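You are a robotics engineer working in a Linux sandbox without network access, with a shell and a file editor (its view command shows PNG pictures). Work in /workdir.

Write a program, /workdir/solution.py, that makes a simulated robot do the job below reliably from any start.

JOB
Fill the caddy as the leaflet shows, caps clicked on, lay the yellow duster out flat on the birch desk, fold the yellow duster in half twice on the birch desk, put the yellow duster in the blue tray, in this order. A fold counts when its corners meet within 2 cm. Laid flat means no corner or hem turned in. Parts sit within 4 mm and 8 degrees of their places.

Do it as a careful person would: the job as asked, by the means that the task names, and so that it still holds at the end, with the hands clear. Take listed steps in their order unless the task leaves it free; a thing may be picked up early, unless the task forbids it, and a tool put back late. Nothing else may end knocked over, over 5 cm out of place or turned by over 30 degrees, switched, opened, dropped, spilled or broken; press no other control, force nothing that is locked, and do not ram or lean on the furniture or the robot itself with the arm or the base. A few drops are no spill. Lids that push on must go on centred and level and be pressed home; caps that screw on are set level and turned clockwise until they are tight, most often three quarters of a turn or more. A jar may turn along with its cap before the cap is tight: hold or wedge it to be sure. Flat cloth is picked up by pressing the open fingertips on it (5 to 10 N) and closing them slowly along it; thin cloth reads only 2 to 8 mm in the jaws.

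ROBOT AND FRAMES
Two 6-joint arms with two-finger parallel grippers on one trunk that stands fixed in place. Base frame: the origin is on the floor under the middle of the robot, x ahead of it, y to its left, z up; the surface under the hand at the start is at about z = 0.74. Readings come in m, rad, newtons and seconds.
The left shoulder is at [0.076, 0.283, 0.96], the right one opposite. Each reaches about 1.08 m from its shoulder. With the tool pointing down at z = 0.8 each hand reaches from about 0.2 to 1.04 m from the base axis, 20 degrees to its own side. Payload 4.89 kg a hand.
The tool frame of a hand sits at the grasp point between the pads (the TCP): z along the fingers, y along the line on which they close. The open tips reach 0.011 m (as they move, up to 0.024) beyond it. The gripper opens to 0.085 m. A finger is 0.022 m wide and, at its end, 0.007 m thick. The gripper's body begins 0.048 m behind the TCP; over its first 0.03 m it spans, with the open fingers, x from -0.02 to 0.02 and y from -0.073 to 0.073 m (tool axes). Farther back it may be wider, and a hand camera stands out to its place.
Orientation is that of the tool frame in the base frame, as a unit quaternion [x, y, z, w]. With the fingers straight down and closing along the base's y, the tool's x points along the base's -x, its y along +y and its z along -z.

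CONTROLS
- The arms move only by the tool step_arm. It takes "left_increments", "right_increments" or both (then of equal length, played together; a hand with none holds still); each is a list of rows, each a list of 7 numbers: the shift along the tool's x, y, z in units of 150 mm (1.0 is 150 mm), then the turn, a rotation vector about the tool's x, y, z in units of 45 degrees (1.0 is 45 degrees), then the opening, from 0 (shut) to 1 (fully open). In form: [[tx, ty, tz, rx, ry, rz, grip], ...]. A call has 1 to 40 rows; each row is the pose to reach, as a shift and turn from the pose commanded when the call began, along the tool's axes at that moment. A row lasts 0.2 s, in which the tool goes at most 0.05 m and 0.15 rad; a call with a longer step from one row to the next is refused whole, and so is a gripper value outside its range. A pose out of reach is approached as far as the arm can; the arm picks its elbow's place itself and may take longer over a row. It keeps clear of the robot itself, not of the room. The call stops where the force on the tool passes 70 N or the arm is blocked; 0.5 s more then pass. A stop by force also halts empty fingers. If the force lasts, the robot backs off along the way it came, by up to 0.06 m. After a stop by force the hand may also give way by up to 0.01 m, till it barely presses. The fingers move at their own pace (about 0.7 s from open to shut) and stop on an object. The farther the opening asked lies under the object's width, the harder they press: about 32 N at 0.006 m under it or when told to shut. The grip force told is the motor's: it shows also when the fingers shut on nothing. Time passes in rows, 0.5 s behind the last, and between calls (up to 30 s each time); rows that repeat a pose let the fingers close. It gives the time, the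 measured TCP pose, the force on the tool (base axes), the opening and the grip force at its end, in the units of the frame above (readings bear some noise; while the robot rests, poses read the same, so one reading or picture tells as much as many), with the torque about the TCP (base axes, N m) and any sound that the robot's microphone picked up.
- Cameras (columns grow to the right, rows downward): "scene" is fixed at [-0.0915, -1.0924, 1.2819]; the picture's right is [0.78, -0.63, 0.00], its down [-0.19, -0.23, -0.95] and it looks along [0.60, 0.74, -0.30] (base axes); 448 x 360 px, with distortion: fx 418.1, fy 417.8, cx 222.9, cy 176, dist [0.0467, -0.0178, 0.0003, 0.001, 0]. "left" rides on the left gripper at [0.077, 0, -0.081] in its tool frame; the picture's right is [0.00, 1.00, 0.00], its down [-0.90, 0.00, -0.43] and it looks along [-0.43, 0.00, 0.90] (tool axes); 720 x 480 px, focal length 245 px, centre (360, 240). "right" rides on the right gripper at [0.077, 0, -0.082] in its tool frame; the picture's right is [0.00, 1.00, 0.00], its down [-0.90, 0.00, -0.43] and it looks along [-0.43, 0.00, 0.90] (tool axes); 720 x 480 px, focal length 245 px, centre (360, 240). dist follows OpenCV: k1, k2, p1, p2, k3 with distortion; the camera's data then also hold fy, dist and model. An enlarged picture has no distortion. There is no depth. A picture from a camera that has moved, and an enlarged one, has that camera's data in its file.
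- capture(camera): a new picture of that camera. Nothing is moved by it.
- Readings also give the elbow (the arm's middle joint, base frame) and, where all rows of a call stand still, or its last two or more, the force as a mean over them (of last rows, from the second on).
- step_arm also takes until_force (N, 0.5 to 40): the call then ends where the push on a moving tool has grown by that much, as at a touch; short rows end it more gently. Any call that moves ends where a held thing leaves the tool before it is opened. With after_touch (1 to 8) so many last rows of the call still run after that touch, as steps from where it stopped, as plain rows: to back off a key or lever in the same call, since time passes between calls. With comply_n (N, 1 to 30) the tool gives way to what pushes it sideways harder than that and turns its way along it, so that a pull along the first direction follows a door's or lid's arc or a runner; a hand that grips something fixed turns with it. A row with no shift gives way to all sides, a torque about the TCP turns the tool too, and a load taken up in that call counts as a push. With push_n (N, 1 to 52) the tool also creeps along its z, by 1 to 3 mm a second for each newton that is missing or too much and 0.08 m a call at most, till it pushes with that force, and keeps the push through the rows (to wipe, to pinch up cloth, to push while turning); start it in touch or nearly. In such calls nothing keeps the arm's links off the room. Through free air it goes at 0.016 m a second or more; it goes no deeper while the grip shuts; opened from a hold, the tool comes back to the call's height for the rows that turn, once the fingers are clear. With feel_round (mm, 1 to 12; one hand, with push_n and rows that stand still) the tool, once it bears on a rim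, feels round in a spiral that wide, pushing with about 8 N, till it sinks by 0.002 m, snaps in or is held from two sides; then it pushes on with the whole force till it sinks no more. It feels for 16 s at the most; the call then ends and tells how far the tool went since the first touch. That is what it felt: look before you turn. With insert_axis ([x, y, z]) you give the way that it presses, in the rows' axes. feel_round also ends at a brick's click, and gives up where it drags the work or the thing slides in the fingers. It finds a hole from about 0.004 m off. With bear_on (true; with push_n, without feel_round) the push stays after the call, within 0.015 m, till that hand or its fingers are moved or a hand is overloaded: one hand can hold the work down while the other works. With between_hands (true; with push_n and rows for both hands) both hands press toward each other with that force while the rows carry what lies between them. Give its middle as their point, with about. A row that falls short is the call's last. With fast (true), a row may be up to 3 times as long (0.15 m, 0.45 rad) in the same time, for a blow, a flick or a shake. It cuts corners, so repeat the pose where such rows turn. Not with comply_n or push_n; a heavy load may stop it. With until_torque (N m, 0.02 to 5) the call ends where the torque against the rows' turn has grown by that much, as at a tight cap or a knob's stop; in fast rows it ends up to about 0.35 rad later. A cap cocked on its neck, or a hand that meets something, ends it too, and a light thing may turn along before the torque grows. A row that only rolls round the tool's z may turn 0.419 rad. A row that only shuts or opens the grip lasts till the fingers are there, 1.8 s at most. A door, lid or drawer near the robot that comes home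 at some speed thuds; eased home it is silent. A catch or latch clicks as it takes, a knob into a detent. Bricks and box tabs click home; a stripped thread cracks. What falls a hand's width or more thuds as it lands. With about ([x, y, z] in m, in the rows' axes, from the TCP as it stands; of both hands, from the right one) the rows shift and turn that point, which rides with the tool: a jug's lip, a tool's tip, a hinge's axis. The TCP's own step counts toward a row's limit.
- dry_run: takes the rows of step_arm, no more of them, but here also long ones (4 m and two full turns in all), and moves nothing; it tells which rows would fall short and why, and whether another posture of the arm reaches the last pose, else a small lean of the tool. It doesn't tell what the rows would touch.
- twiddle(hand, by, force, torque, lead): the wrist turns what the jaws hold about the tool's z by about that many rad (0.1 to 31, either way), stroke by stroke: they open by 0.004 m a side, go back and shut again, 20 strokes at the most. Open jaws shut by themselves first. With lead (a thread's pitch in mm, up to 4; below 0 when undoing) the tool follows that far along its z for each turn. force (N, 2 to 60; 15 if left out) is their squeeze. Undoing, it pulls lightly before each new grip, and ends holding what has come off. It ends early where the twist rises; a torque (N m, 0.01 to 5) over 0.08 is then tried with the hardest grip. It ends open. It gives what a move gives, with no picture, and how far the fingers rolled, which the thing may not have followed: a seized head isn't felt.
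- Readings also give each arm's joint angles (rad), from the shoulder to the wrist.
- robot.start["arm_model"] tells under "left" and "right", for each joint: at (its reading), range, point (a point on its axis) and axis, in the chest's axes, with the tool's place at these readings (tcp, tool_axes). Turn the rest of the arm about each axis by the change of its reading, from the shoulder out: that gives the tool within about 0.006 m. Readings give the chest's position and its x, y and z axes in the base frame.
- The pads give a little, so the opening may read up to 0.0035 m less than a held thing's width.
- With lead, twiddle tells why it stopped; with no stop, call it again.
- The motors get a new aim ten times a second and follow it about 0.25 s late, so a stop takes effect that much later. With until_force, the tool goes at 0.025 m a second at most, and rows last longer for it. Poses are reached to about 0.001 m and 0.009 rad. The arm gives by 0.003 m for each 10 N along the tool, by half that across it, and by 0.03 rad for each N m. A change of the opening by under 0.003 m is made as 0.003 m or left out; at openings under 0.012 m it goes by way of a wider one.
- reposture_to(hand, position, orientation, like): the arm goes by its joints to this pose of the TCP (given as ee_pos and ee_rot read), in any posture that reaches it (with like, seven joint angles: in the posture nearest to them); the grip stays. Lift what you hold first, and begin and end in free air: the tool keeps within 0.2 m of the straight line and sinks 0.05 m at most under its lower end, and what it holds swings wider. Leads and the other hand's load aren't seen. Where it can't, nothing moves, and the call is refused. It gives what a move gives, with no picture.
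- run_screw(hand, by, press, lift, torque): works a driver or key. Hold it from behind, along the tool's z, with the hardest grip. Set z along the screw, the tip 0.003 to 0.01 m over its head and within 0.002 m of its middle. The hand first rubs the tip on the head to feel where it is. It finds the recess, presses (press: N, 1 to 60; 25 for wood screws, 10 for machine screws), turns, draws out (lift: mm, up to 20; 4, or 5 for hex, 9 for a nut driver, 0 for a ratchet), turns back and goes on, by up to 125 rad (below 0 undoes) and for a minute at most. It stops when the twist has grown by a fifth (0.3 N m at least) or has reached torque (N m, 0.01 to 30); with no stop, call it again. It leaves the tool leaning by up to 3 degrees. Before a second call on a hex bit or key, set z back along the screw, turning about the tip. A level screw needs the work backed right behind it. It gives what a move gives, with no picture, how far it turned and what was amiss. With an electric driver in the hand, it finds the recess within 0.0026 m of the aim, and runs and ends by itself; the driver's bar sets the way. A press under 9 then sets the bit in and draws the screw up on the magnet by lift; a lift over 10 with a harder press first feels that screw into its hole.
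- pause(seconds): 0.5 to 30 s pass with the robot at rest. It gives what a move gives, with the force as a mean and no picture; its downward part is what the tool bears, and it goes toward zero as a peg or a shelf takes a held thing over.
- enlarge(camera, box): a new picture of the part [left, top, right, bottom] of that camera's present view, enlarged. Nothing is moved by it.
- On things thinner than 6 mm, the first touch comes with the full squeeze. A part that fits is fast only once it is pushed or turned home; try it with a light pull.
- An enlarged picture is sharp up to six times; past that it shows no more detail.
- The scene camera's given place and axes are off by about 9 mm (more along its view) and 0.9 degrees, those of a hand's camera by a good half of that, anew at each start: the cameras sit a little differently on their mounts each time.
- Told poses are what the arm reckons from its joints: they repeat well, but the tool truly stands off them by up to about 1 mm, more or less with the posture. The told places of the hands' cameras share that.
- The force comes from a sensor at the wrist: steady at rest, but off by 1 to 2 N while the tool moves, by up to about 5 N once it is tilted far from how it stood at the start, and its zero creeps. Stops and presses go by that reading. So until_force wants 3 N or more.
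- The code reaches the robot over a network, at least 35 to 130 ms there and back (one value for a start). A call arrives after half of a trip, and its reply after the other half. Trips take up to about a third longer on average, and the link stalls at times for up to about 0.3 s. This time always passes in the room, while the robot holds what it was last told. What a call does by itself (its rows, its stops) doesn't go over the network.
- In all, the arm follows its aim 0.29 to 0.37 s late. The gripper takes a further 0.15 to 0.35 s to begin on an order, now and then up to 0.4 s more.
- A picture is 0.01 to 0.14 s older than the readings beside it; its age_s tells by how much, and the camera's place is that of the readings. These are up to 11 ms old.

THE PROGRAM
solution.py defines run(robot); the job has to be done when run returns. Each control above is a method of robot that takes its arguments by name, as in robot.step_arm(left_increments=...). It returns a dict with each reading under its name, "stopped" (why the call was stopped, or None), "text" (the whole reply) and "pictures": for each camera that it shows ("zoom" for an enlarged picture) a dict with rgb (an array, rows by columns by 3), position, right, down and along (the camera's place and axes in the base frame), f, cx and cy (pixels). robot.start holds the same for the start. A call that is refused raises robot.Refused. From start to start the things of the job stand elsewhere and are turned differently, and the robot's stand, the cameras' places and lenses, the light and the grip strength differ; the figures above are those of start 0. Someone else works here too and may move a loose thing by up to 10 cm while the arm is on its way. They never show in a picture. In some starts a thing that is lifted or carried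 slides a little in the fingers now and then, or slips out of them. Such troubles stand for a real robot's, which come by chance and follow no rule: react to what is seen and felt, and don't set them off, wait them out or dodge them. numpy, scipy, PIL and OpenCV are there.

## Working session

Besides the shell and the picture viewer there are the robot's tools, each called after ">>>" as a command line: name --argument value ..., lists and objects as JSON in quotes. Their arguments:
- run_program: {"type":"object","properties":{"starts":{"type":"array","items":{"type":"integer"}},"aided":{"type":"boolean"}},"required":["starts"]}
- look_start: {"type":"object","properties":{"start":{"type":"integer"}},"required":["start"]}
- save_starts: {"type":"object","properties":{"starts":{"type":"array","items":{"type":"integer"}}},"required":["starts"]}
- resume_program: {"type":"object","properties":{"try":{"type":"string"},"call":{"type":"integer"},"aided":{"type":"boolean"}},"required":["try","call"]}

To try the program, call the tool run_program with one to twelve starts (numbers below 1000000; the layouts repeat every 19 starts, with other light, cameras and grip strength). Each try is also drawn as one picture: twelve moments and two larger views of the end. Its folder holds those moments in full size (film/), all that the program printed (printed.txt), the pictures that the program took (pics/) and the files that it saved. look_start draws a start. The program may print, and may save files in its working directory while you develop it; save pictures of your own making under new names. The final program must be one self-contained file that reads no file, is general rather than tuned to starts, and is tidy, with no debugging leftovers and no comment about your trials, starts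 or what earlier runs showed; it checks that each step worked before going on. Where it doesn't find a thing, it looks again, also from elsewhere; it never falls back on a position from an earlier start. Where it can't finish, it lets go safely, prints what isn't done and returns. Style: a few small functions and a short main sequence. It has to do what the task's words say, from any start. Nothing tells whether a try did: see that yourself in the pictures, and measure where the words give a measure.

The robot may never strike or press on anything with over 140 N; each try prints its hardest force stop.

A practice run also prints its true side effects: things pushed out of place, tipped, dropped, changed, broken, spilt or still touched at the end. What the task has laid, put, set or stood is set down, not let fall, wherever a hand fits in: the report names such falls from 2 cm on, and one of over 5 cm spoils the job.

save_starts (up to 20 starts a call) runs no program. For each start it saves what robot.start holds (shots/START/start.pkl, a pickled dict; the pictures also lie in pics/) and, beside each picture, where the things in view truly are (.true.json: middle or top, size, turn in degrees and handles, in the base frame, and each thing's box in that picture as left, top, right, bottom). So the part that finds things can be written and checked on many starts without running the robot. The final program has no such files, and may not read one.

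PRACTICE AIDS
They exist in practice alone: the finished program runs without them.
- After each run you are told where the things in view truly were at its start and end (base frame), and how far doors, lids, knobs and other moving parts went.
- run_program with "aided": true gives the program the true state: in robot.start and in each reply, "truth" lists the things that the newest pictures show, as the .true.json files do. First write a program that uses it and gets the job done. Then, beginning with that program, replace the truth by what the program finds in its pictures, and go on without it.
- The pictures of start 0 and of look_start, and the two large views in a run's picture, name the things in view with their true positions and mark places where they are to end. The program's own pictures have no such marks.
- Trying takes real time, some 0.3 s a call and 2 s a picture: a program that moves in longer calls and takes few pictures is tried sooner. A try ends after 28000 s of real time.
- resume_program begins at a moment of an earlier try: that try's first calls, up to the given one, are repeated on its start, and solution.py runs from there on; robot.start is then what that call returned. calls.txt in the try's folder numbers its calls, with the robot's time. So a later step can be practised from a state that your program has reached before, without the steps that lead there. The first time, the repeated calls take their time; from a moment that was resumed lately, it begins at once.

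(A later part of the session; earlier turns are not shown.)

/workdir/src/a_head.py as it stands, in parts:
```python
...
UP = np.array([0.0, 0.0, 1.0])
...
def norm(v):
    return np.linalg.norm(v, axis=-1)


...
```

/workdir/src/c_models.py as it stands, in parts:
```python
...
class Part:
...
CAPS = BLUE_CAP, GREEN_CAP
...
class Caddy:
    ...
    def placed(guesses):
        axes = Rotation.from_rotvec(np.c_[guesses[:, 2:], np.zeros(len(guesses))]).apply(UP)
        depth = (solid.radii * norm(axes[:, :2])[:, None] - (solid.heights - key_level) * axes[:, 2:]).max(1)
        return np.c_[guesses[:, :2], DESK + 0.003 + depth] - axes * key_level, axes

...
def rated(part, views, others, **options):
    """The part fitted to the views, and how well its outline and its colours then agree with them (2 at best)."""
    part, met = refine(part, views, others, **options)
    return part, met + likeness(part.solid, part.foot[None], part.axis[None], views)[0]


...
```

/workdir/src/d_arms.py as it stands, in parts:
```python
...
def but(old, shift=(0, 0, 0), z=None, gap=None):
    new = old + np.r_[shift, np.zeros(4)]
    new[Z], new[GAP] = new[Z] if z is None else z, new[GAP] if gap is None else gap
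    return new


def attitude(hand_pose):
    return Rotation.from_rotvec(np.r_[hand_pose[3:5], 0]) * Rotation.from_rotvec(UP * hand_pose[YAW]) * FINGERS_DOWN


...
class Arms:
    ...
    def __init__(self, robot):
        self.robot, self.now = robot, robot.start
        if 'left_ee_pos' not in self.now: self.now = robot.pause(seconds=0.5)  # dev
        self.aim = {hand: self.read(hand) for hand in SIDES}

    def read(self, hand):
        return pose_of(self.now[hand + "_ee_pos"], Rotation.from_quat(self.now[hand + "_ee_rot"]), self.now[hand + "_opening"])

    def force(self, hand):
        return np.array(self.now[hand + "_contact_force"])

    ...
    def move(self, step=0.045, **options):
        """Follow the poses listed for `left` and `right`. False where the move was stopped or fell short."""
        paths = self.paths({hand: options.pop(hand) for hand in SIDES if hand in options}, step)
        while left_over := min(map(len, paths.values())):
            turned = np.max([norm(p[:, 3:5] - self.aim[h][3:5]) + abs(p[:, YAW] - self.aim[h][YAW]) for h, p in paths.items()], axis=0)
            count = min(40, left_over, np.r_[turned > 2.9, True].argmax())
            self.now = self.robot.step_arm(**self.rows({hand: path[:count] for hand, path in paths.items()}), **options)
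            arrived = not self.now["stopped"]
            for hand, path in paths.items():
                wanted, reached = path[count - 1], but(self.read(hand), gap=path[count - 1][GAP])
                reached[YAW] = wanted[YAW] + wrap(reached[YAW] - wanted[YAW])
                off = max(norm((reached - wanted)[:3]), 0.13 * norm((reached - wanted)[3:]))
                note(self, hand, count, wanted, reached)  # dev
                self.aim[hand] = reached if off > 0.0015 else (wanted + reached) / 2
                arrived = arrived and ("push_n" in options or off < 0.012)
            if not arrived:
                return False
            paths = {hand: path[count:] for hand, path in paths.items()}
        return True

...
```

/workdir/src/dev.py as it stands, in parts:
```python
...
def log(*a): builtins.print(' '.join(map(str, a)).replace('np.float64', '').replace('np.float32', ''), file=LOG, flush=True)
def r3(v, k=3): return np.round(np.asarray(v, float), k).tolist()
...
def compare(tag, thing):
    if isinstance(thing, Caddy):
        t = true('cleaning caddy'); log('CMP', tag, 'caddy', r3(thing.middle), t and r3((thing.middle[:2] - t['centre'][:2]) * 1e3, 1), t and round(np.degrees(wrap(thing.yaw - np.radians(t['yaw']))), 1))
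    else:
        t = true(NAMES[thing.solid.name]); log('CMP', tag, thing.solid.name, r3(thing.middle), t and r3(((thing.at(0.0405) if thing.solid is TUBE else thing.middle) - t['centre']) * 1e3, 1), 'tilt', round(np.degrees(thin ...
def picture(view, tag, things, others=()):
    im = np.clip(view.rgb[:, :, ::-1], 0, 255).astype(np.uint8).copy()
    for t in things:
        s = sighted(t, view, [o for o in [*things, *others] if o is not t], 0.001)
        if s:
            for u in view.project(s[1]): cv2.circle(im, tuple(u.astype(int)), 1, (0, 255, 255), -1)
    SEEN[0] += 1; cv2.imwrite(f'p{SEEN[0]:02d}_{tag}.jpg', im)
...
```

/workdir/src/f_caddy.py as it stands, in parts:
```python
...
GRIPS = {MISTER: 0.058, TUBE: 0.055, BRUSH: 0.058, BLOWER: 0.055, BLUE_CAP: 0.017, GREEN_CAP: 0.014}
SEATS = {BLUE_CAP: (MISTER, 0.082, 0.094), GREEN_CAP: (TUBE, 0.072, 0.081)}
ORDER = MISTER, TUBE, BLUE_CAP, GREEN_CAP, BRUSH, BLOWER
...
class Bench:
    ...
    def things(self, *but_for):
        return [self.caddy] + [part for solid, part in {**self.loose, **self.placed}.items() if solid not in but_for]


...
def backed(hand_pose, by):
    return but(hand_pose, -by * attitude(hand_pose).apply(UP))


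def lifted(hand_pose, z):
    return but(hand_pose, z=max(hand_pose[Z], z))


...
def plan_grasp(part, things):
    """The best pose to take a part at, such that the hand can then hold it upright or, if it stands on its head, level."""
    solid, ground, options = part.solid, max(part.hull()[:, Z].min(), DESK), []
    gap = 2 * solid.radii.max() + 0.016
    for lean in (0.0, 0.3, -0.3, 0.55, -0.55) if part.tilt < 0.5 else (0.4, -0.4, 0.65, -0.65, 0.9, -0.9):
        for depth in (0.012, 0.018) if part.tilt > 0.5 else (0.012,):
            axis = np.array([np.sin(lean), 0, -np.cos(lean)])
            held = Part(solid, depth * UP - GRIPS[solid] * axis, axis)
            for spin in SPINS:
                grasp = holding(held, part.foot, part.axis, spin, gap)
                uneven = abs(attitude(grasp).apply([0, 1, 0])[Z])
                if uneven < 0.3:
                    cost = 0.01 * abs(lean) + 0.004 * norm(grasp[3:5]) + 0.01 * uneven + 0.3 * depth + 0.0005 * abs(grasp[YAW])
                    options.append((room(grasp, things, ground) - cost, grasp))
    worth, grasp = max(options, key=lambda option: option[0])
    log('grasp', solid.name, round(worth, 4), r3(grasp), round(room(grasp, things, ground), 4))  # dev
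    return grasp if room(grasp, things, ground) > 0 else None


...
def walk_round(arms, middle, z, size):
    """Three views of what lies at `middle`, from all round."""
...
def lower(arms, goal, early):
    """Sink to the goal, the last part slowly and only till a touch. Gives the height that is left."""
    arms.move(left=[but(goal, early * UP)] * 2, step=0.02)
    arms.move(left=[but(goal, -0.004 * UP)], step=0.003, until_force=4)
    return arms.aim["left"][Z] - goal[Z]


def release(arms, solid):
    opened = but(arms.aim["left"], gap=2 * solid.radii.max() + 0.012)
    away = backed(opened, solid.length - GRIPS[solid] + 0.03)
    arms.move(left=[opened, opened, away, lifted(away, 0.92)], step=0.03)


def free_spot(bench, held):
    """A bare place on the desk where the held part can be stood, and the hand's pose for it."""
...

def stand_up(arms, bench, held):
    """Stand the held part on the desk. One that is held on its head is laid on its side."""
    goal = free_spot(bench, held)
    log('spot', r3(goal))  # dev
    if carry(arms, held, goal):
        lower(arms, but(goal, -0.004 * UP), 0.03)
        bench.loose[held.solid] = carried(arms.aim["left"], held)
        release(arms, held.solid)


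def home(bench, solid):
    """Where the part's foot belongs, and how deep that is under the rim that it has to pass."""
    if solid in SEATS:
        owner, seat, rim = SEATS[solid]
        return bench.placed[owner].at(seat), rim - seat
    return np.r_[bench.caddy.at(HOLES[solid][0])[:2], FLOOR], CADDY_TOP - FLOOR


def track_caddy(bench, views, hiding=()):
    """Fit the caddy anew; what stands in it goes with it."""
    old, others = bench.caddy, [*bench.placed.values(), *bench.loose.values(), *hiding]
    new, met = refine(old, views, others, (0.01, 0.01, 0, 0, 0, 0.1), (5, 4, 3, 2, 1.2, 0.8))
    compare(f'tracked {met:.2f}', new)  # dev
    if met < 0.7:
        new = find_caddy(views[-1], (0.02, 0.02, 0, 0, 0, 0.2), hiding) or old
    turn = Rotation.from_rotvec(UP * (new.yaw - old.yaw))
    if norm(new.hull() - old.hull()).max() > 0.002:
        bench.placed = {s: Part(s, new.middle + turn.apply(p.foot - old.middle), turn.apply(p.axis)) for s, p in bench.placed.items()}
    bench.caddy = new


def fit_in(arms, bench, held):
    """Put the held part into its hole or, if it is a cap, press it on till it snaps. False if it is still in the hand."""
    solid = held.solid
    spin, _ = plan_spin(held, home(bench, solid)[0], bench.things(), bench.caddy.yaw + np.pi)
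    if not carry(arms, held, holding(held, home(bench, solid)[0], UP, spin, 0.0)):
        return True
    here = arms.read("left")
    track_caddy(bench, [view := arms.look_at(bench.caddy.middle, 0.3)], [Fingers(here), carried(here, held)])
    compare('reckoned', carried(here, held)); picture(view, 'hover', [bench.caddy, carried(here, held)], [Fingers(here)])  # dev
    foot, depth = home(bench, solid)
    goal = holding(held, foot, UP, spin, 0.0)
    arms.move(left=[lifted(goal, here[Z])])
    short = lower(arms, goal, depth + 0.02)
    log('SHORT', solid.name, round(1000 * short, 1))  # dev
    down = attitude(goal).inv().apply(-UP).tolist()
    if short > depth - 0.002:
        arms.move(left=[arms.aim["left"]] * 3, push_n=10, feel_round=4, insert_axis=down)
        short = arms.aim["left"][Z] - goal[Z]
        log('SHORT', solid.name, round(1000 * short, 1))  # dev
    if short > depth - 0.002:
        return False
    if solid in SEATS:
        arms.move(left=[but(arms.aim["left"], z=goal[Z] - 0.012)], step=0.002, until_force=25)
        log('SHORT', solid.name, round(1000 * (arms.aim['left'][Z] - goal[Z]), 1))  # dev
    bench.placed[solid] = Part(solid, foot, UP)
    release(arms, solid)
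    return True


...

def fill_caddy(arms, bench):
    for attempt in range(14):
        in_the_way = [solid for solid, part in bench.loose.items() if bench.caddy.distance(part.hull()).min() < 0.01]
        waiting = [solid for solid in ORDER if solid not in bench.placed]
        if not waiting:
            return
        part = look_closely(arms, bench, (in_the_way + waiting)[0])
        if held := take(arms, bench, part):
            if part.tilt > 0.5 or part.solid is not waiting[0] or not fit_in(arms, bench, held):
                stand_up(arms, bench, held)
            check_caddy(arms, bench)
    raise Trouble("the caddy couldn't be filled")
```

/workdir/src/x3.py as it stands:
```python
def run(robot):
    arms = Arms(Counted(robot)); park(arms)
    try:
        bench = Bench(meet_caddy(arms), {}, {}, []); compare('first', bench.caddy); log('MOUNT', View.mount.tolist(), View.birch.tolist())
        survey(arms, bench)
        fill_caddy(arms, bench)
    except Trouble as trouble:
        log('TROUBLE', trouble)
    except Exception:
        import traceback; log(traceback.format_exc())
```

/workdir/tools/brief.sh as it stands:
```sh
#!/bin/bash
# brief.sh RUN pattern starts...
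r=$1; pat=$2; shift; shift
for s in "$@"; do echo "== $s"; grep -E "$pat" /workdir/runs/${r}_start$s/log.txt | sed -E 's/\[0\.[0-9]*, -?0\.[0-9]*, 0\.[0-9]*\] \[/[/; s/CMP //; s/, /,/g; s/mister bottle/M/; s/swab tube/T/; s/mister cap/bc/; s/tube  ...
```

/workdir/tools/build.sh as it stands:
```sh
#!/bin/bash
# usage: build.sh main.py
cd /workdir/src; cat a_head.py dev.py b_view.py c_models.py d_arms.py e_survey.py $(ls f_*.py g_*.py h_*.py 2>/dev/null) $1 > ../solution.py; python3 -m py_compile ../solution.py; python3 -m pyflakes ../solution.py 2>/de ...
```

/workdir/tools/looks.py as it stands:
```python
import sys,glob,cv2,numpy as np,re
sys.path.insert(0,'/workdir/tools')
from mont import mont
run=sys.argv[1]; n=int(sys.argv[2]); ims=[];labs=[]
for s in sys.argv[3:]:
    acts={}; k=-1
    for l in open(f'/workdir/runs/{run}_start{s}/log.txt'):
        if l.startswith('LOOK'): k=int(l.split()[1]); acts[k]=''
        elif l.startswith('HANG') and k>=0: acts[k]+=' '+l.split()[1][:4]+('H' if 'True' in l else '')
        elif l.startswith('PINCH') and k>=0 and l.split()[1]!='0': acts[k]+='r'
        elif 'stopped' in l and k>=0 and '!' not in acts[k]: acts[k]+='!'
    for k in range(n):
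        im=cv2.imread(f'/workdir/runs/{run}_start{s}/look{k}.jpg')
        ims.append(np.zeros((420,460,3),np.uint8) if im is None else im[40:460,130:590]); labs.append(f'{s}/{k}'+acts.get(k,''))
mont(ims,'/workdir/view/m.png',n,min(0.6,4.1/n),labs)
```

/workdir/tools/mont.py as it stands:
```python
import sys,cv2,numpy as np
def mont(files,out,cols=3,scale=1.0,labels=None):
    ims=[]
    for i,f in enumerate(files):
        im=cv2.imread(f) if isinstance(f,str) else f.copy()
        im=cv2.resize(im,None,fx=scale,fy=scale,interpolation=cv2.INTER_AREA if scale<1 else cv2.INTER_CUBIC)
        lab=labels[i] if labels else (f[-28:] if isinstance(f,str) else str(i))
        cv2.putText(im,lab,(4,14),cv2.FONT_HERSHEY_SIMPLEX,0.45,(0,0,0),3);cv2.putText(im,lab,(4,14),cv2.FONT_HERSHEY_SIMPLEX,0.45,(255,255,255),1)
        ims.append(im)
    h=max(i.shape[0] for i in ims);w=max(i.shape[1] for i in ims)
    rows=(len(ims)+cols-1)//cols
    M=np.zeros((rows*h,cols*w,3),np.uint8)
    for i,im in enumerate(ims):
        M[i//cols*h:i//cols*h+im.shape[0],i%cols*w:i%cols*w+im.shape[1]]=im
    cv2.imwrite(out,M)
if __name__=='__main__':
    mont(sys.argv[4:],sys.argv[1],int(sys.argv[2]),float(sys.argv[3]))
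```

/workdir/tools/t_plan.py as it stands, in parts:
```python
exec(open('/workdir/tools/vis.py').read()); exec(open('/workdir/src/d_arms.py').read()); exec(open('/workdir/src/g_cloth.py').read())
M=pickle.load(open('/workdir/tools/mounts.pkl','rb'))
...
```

```bash
cd /workdir; tools/brief.sh 018 "^SHORT|heard|TROUB|still|reckoned|first|Trace" 7 0 5 8; tools/brief.sh 018 "^CMP (placed|tracked)" 7 8 | cut -c1-2600;  grep EYE runs/018_start0/log.txt | head -8; grep -A3 "^SHORT.*cap" runs/018_start7/log.txt | cut -c1-250 | head -14; tail -3 runs/018_start5/log.txt | cut -c1-100; grep -o "re=[0-9]*" runs/018_start5/log.txt | tail -1
```

```text
== 7
first caddy [-0.4,-0.0] -0.1|still 1.48 [-1.0,-0.1,0.4]|reckoned M [-0.4,-0.1,-0.2] tilt 0 0|SHORT M -0.3|still 1.67 [-0.7,-0.1,1.6]|reckoned T [-0.4,0.1,0.1] tilt 0 0|SHORT T 0.3|still 1.89 [2.7,-0.9,-6.2]|reckoned bc [-0.1,0.6,-0.8] tilt 0 0|SHORT bc 1.8|#82 heard: snap'|SHORT bc 0.5|still 1.83 [3.0,0.4,-6.1]|reckoned gc [-0.1,0.0,0.5] tilt 0 0|SHORT gc 2.4|#106 heard: snap'|SHORT gc 1.0|still 1.42 [0.5,-0.2,-1.2]|reckoned brush [0.1,0.6,-0.3] tilt 0 0|SHORT brush -0.0|still 1.37 [-1.3,-0.2,2.9]|reckoned Bl [-0.3,-0.1,-0.4] tilt 0 0|SHORT Bl 0.3
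== 0
first caddy [-1.2,0.3] -0.2|still 1.38 [1.0,-0.1,3.3]|still 1.41 [-1.0,0.1,1.5]|reckoned M [0.3,-0.6,-0.0] tilt 0 1|SHORT M 0.3|still 1.62 [-1.2,0.2,2.5]|reckoned T [-0.1,-0.9,0.4] tilt 0 0|SHORT T 0.1|still 1.3 [-0.3,-0.3,1.0]|reckoned bc [-0.0,-0.8,-0.2] tilt 0 1|SHORT bc 1.6|#103 heard: snap'|SHORT bc -2.3|still 1.39 [3.3,-0.1,-2.7]|reckoned gc [-0.4,-0.8,-3.7] tilt 0 3|SHORT gc 6.8|#127 heard: snap'|SHORT gc -3.2|still 1.43 [1.2,-0.2,-1.8]|reckoned brush [-0.7,-0.2,-0.5] tilt 0 0|SHORT brush -0.1|still 1.35 [-1.3,0.2,2.9]|reckoned Bl [-0.5,-0.3,0.0] tilt 0 0|SHORT Bl 0.1
== 5
first caddy [-0.8,-0.8] 0.2|still 1.61 [1.0,0.5,0.6]|still 1.3 [-0.4,-0.2,1.2]|reckoned M [-0.1,-0.9,-0.1] tilt 0 0|SHORT M -0.1|still 1.57 [-1.0,-0.0,2.1]|reckoned T [-0.4,-1.7,-0.1] tilt 0 1|SHORT T 0.4|still 1.25 [3.2,-2.3,-4.1]|reckoned bc [0.5,-1.6,-0.5] tilt 0 2|SHORT bc 1.0|#103 heard: snap'|SHORT bc -0.6|still 1.82 [1.9,-0.5,-3.9]|reckoned gc [0.3,-0.7,-0.9] tilt 0 0|SHORT gc 1.7|#127 heard: snap'|SHORT gc 0.3|still 1.53 [0.5,-0.0,-1.0]|reckoned brush [-0.4,-1.2,0.1] tilt 0 1|SHORT brush 0.0|still 1.51 [0.8,-2.0,2.7]|still 1.4 [-1.3,-0.1,2.4]|reckoned Bl [-0.1,-1.6,0.2] tilt 0 1|SHORT Bl 0.1
== 8
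first caddy [0.1,0.1] 0.1|still 1.49 [-0.7,0.1,1.2]|reckoned M [0.4,-0.6,-0.1] tilt 0 0|SHORT M 0.3|still 1.72 [-0.7,0.0,1.6]|reckoned T [0.7,0.2,-0.0] tilt 0 0|SHORT T -0.1|still 1.37 [0.4,0.5,1.9]|still 1.22 [2.5,-0.1,-6.2]|reckoned bc [-0.3,-0.4,-0.2] tilt 1 0|SHORT bc 2.5|#103 heard: snap'|SHORT bc -1.4|still 1.89 [1.1,-0.5,-1.4]|reckoned gc [0.4,0.3,-2.7] tilt 0 3|#126 heard: snap'|SHORT gc -0.7|SHORT gc -1.6|still 1.49 [0.2,0.2,-1.3]|reckoned brush [-0.2,0.0,-0.5] tilt 0 0|SHORT brush 0.1|still 1.4 [-1.2,-0.2,2.6]|reckoned Bl [0.0,0.0,0.0] tilt 0 0|SHORT Bl -0.1
== 7
tracked 0.99 caddy [-0.6,-0.4] -0.1|tracked 0.95 caddy [-0.5,-0.0] -0.0|placed 1.17 [-1.5,-0.6,-0.8] M [-0.8,0.2,-0.8] tilt 0 0|tracked 0.99 caddy [-0.7,-0.4] -0.0|tracked 0.94 caddy [-0.6,-0.1] -0.0|placed 1.21 [-1.0,-0.2,-0.9] M [-0.8,0.3,-0.9] tilt 0 0|placed 1.55 [-0.6,-0.6,-1.6] T [-0.3,0.6,-1.1] tilt 0 0|tracked 0.92 caddy [-0.1,-0.6] 0.0|tracked 0.92 caddy [-0.4,-0.1] 0.1|placed 0.55 [-1.2,-0.4,-0.4] M [-0.6,0.2,-0.4] tilt 0 0|placed 1.58 [-0.8,-0.8,-1.1] T [-0.2,0.4,-0.6] tilt 0 0|placed 1.50 [0.1,-0.0,0.2] bc [-0.5,0.1,-0.2] tilt 1 0|tracked 0.95 caddy [-0.5,-0.2] 0.1|tracked 0.93 caddy [-0.4,-0.2] 0.0|placed 0.36 [-1.3,-0.4,-0.7] M [-0.6,0.1,-0.7] tilt 0 0|placed 0.80 [-0.4,-0.1,-1.5] T [-0.1,0.5,-1.0] tilt 1 0|placed 1.50 [0.0,0.0,0.4] bc [-0.3,0.0,-0.4] tilt 1 0|placed 1.77 [0.2,0.1,-0.4] gc [-0.3,0.4,-1.9] tilt 0 0|tracked 0.89 caddy [-0.6,0.0] -0.0|tracked 0.90 caddy [-0.3,-0.2] 0.0|placed 0.38 [-0.8,-0.2,-1.1] M [-0.4,0.1,-1.1] tilt 0 0|placed 0.68 [-0.3,0.0,-1.9] T [0.0,0.6,-1.4] tilt 1 0|placed 1.53 [-0.0,0.1,0.6] bc [-0.2,-0.0,-0.5] tilt 1 0|placed 1.75 [-0.0,0.3,-0.2] gc [-0.3,0.4,-2.1] tilt 1 0|placed 1.12 [0.0,0.3,0.1] brush [-0.6,-0.2,0.1] tilt 0 0|tracked 0.60 caddy [-0.7,-0.3] -0.2|tracked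 0.79 caddy [-0.3,-0.0] 0.0|placed 0.35 [-0.9,0.1,-0.5] M [-0.4,0.4,-0.5] tilt 0 0|placed 0.64 [-0.3,-0.1,-1.5] T [-0.0,0.6,-1.0] tilt 1 0|placed 1.42 [0.2,0.0,0.2] bc [-0.5,0.3,-0.4] tilt 1 0|placed 1.69 [-0.5,0.6,0.3] gc [-0.3,0.5,-1.2] tilt 3 0|placed 1.04 [-0.0,0.2,0.4] brush [-0.6,-0.2,0.4] tilt 0 0|placed 1.35 [-0.6,-0.0,1.0] Bl [0.2,-0.4,1.0] tilt 0 0
== 8
tracked 1.00 caddy [0.2,0.0] 0.1|tracked 0.96 caddy [-0.1,0.0] 0.0|placed 1.24 [0.4,1.3,-0.9] M [0.3,0.3,-0.9] tilt 0 0|tracked 0.93 caddy [0.2,-0.1] 0.1|tracked 0.91 caddy [-0.0,0.0] 0.1|placed 1.28 [0.2,1.4,-1.2] M [0.3,0.4,-1.2] tilt 0 0|placed 1.64 [0.9,0.5,-1.4] T [-0.1,0.1,-0.9] tilt 0 0|tracked 0.91 caddy [-0.1,-0.1] -0.0|placed 1.30 [0.1,1.5,-1.2] M [0.3,0.4,-1.2] tilt 0 0|placed 1.59 [0.9,0.6,-1.5] T [-0.1,0.0,-1.0] tilt 0 0|tracked 0.91 caddy [0.2,-0.3] 0.1|tracked 0.92 caddy [-0.2,0.0] 0.0|placed 0.55 [0.6,1.7,-1.4] M [-0.5,0.7,-1.4] tilt 0 0|placed 1.61 [0.8,0.6,-1.1] T [-0.3,0.1,-0.6] tilt 0 0|placed 1.65 [-0.2,-0.4,1.2] bc [-0.7,0.3,-0.2] tilt 1 0|tracked 0.88 caddy [0.1,-0.5] 0.1|tracked 0.93 caddy [-0.0,-0.1] -0.0|placed 0.48 [0.9,1.7,-1.7] M [-0.2,0.5,-1.7] tilt 1 0|placed 0.78 [1.1,0.3,-0.9] T [0.0,0.1,-0.4] tilt 2 0|placed 1.65 [-0.1,-0.4,1.2] bc [-0.5,0.2,-0.4] tilt 1 0|placed 1.81 [0.1,-1.0,-1.3] gc [0.0,-0.0,-2.2] tilt 0 0|tracked 0.85 caddy [0.2,0.1] 0.0|tracked 0.89 caddy [0.0,-0.0] 0.0|placed 0.50 [0.8,1.8,-1.7] M [-0.2,0.7,-1.7] tilt 0 0|placed 0.82 [0.4,-0.3,-1.1] T [0.1,0.3,-0.7] tilt 3 0|placed 1.67 [-0.0,-0.2,1.3] bc [-0.4,0.4,-0.5] tilt 0 0|placed 1.79 [-0.4,-0.8,-0.0] gc [0.1,0.3,-1.2] tilt 3 0|placed 1.01 [-0.0,-0.5,0.2] brush [0.8,-0.3,0.2] tilt 0 0|tracked 0.56 caddy [0.1,0.2] -0.2|tracked 0.84 caddy [0.1,0.1] 0.1|placed 0.39 [1.2,1.6,-2.0] M [-0.1,0.9,-2.0] tilt 1 0|placed 0.73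 [-0.3,-0.1,-1.2] T [0.0,0.5,-0.8] tilt 3 0|placed 1.68 [-0.1,-0.2,1.4] bc [-0.4,0.7,-0.7] tilt 1 0|placed 1.78 [-0.6,-0.7,0.2] gc [0.2,0.5,-1.2] tilt 3 0|placed 1.10 [-0.4,-0.2,-0.2] brush [0.6,-0.0,-0.2] tilt 0 0|placed 1.31 [0.4,-0.0,-0.4] Bl [-0.1,-0.2,-0.4] tilt 0 0
EYE [-0.8, -0.1, -0.4] [0.62, 0.35, 1.12, 0.0, 0.0, -0.0, 0.09]
EYE [-1.1, -0.4, 0.3] [0.75, 0.48, 1.04, 0.0, -0.0, 1.3, 0.09]
EYE [-1.2, -0.1, 0.5] [0.75, 0.48, 0.92, -0.0, -0.0, 1.6, 0.09]
EYE [-0.9, -0.6, 0.2] [0.75, 0.48, 0.92, -0.0, -0.0, 0.0, 0.09]
EYE [-1.1, -0.3, 0.2] [0.75, 0.48, 0.92, 0.0, 0.0, -1.6, 0.09]
EYE [-1.0, -0.5, 0.4] [0.75, 0.48, 1.04, 0.0, 0.0, -1.3, 0.09]
EYE [-1.5, -0.2, 0.1] [0.58, 0.36, 1.11, 0.0, -0.0, 1.4, 0.09]
EYE [-1.0, -0.2, 0.3] [0.54, 0.41, 1.11, -0.0, 0.0, 0.0, 0.09]
SHORT mister cap 1.8
  #82 t=176.8 re=286 l n=7 aim=[0.768, 0.417, 0.843, 0.001, -0.002, -1.745, 0.0] d=[0.5, 0.1, 12.5] F=[-2.1, 0.1, 23.8] op=0.0255 gf=28.1 ['heard: snap'] 
SHORT mister cap 0.5
  #83 t=179.8 re=289 l n=5 aim=[0.768, 0.417, 0.92, 0.002, -0.006, -1.745, 0.038] d=[-0.7, 0.1, -13.3] F=[0.1, 0.8, -0.1] op=0.038 gf=0.0  
  #84 t=181.8 re=291 l n=3 aim=[0.786, 0.501, 0.95, 0.0, 0.0, -2.0, 0.085] d=[0.3, -0.1, 0.6] F=[0.0, 0.3, -0.1] op=0.0853 gf=0.1  
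EYE [-1.3, -0.6, 0.0] [0.79, 0.5, 0.95, 0.0, 0.0, -2.0, 0.09]
--
SHORT tube cap 2.4
  #106 t=226.4 re=370 l n=8 aim=[0.775, 0.468, 0.83, 0.001, -0.002, -1.742, 0.0] d=[1.3, 0.5, 13.0] F=[0.1, 0.4, 3.5] op=0.0275 gf=29.0 ['heard: snap'] STOP stopped in row 8 (left hand): the force on the tool changed by as much
SHORT tube cap 1.0
  #107 t=228.8 re=373 l n=6 aim=[0.776, 0.468, 0.92, 0.003, -0.0, -1.742, 0.041] d=[-1.6, 0.0, -1.0] F=[0.2, 0.7, 0.4] op=0.0409 gf=0.2  
  #108 t=230.8 re=375 l n=3 aim=[0.786, 0.501, 0.95, 0.0, 0.0, -2.0, 0.085] d=[0.0, 0.4, -0.2] F=[0.0, 0.7, 0.6] op=0.0853 gf=0.0  
EYE [-1.2, -0.5, 0.3] [0.79, 0.5, 0.95, -0.01, 0.0, -2.0, 0.09]
CMP placed 1.70 [-1.2, -1.5, 7.3] tube cap [0.729, 0.47, 0.827] [-0.1, -0.5, -0.9] tilt 3 0
CMP placed 1.31 [-0.6, -0.1, 0.1] brush [0.737, 0.431, 0.801] [0.2, -1.2, 0.1] tilt 0 0
CMP placed 1.39 [1.1, 1.4, 0.3] air blower [0.75, 0.389, 0.804] [-0.4, -0.6, 0.3] tilt 0 0
re=712
```

```bash
cd /workdir; python3 - <<'E'
s=open('src/d_arms.py').read()
import re
s=re.sub(r"        log\('EYE'.*\n","",s)
s=s.replace('''                self.aim[hand] = reached if off > 0.0015 else (wanted + reached) / 2
                arrived = arrived and ("push_n" in options or off < 0.012)
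''','''                pressing = norm(self.force(hand)) > 6 and not self.now["stopped"] and "push_n" not in options
                self.aim[hand] = wanted if pressing else reached if off > 0.0015 else (wanted + reached) / 2
                arrived = arrived and ("push_n" in options or off < 0.015)
''')
s=s.replace('''            arrived = not self.now["stopped"]
''','''            arrived, self.snapped = not self.now["stopped"], self.snapped or "heard: snap" in self.now["text"]
''').replace("self.robot, self.now = robot, robot.start","self.robot, self.now, self.snapped = robot, robot.start, False")
open('src/d_arms.py','w').write(s)

s=open('src/f_caddy.py').read()
s=s.replace('''    for lean in (0.0, 0.3, -0.3, 0.55, -0.55) if part.tilt < 0.5 else (0.4, -0.4, 0.65, -0.65, 0.9, -0.9):
        for depth in (0.012, 0.018) if part.tilt > 0.5 else (0.012,):
            axis = np.array([np.sin(lean), 0, -np.cos(lean)])
            held = Part(solid, depth * UP - GRIPS[solid] * axis, axis)
''','''    level = GRIPS[solid] if part.tilt < 2.2 else solid.length - GRIPS[solid]
    leans = (0.0, 0.3, 0.55) if part.tilt < 0.5 else (0.4, 0.65, 0.9) if part.tilt < 2.2 else (2.25, 2.45)
    for lean in {*leans, *np.negative(leans)}:
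        for depth in (0.012, 0.018) if part.tilt > 0.5 else (0.012,):
            axis = np.array([np.sin(lean), 0, -np.cos(lean)])
            held = Part(solid, depth * UP - level * axis, axis)
''')
s=s.replace('''    goal = free_spot(bench, held)
''','''    flank = np.cross(held.axis, (0, -np.sign(held.axis[X]), 0))
    goal = free_spot(bench, held if held.axis[Z] < 0 else Part(held.solid, held.middle - flank * held.solid.radii.max(), flank))
''')
s=s.replace('''    return arms.aim["left"][Z] - goal[Z]


def release(arms, solid):
    opened = but(arms.aim["left"], gap=2 * solid.radii.max() + 0.012)
    away = backed(opened, solid.length - GRIPS[solid] + 0.03)
    arms.move(left=[opened, opened, away, lifted(away, 0.92)], step=0.03)
''','''    return arms.read("left")[Z] - goal[Z]


def release(arms, solid):
    eased = but(arms.aim["left"], z=arms.read("left")[Z] + 0.0005)
    opened = but(eased, gap=2 * solid.radii.max() + 0.012)
    away = backed(opened, solid.length - GRIPS[solid] + 0.03)
    arms.move(left=[eased, eased, opened, opened, away, lifted(away, 0.92)], step=0.03)
''')
a=s.index("    short = lower(arms, goal, depth + 0.02)"); b=s.index("def fill_caddy")
s=s[:a]+'''    arms.snapped = False
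    short = lower(arms, goal, depth + 0.02)
    log('SHORT', solid.name, round(1000 * short, 1))  # dev
    if short > depth - 0.002 and not arms.snapped:
        arms.move(left=[arms.aim["left"]] * 3, push_n=10, feel_round=4, insert_axis=attitude(goal).inv().apply(-UP).tolist())
        log('SHORT', solid.name, round(1000 * (arms.read('left')[Z] - goal[Z]), 1))  # dev
        if arms.read("left")[Z] - goal[Z] > short - 0.003 and not arms.snapped:
            return False
    for deeper in (0.009, 0.015):
        if solid in CAPS and not arms.snapped:
            arms.move(left=[but(arms.aim["left"], z=goal[Z] - deeper)], step=0.002, until_force=30)
            log('SHORT', solid.name, round(1000 * (arms.read('left')[Z] - goal[Z]), 1), arms.force('left'))  # dev
    bench.placed[solid] = Part(solid, foot, UP)
    release(arms, solid)
    return True


def check_caddy(arms, bench):
    """Look at the caddy from all round. What doesn't sit in its place counts as loose again."""
    views = walk_round(arms, bench.caddy.middle + 0.04 * UP, 0.95, 0.22)
    track_caddy(bench, views)
    capped = [SEATS[cap][0] for cap in CAPS if cap in bench.placed]
    for solid in [solid for solid in ORDER if solid in bench.placed and solid not in capped]:
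        part, rating = rated(bench.placed.pop(solid), views, bench.things(), slack=(0.004,) * 3 + (0.05,) * 3)
        foot = home(bench, solid)[0]
        compare(f'placed {rating:.2f} {r3((part.foot - foot) * 1e3, 1)}', part)  # dev
        if rating > 0.6 and norm(part.foot - foot) < 0.005 and part.tilt < 0.15:
            bench.placed[solid] = Part(solid, part.foot + part.axis * (foot[Z] - part.foot[Z]), part.axis)
        else:
            bench.loose[solid] = part
    picture(views[1], 'check', bench.things())  # dev


'''+s[b:]
s=s.replace('''    if met < 0.7:
        new = find_caddy''','''    if met < 0.5:
        new = find_caddy''')
s=s.replace('''                stand_up(arms, bench, held)
            check_caddy(arms, bench)
''','''                stand_up(arms, bench, held)
            if part.tilt < 0.5 or in_the_way:
                check_caddy(arms, bench)
''')
open('src/f_caddy.py','w').write(s)
E
tools/build.sh x3.py
python3 - <<'E'
import numpy as np
a=np.array([np.sin(2.35),0,-np.cos(2.35)]); print(a, np.cross(a,(0,-np.sign(a[0]),0)))
a=np.array([np.sin(-2.35),0,-np.cos(2.35)]); print(a, np.cross(a,(0,-np.sign(a[0]),0)))
E
```

```text
[0.71147335 0.         0.70271308] [ 0.70271308  0.         -0.71147335]
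[-0.71147335  0.          0.70271308] [-0.70271308  0.         -0.71147335]
```

```bash
cd /workdir; python3 tools/looks.py 009 8 0 1 2 3 4 6 7 8 10 12 16 17
```

```text
[ WARN:0@0.041] global loadsave.cpp:275 findDecoder imread_('/workdir/runs/009_start0/look7.jpg'): can't open/read file: check file path/integrity
[ WARN:0@0.066] global loadsave.cpp:275 findDecoder imread_('/workdir/runs/009_start1/look7.jpg'): can't open/read file: check file path/integrity
[ WARN:0@0.087] global loadsave.cpp:275 findDecoder imread_('/workdir/runs/009_start2/look7.jpg'): can't open/read file: check file path/integrity
[ WARN:0@0.112] global loadsave.cpp:275 findDecoder imread_('/workdir/runs/009_start3/look7.jpg'): can't open/read file: check file path/integrity
[ WARN:0@0.136] global loadsave.cpp:275 findDecoder imread_('/workdir/runs/009_start4/look7.jpg'): can't open/read file: check file path/integrity
[ WARN:0@0.158] global loadsave.cpp:275 findDecoder imread_('/workdir/runs/009_start6/look7.jpg'): can't open/read file: check file path/integrity
[ WARN:0@0.180] global loadsave.cpp:275 findDecoder imread_('/workdir/runs/009_start7/look7.jpg'): can't open/read file: check file path/integrity
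[ WARN:0@0.199] global loadsave.cpp:275 findDecoder imread_('/workdir/runs/009_start8/look7.jpg'): can't open/read file: check file path/integrity
[ WARN:0@0.216] global loadsave.cpp:275 findDecoder imread_('/workdir/runs/009_start10/look7.jpg'): can't open/read file: check file path/integrity
[ WARN:0@0.239] global loadsave.cpp:275 findDecoder imread_('/workdir/runs/009_start12/look7.jpg'): can't open/read file: check file path/integrity
[ WARN:0@0.262] global loadsave.cpp:275 findDecoder imread_('/workdir/runs/009_start16/look7.jpg'): can't open/read file: check file path/integrity
[ WARN:0@0.285] global loadsave.cpp:275 findDecoder imread_('/workdir/runs/009_start17/look7.jpg'): can't open/read file: check file path/integrity
```

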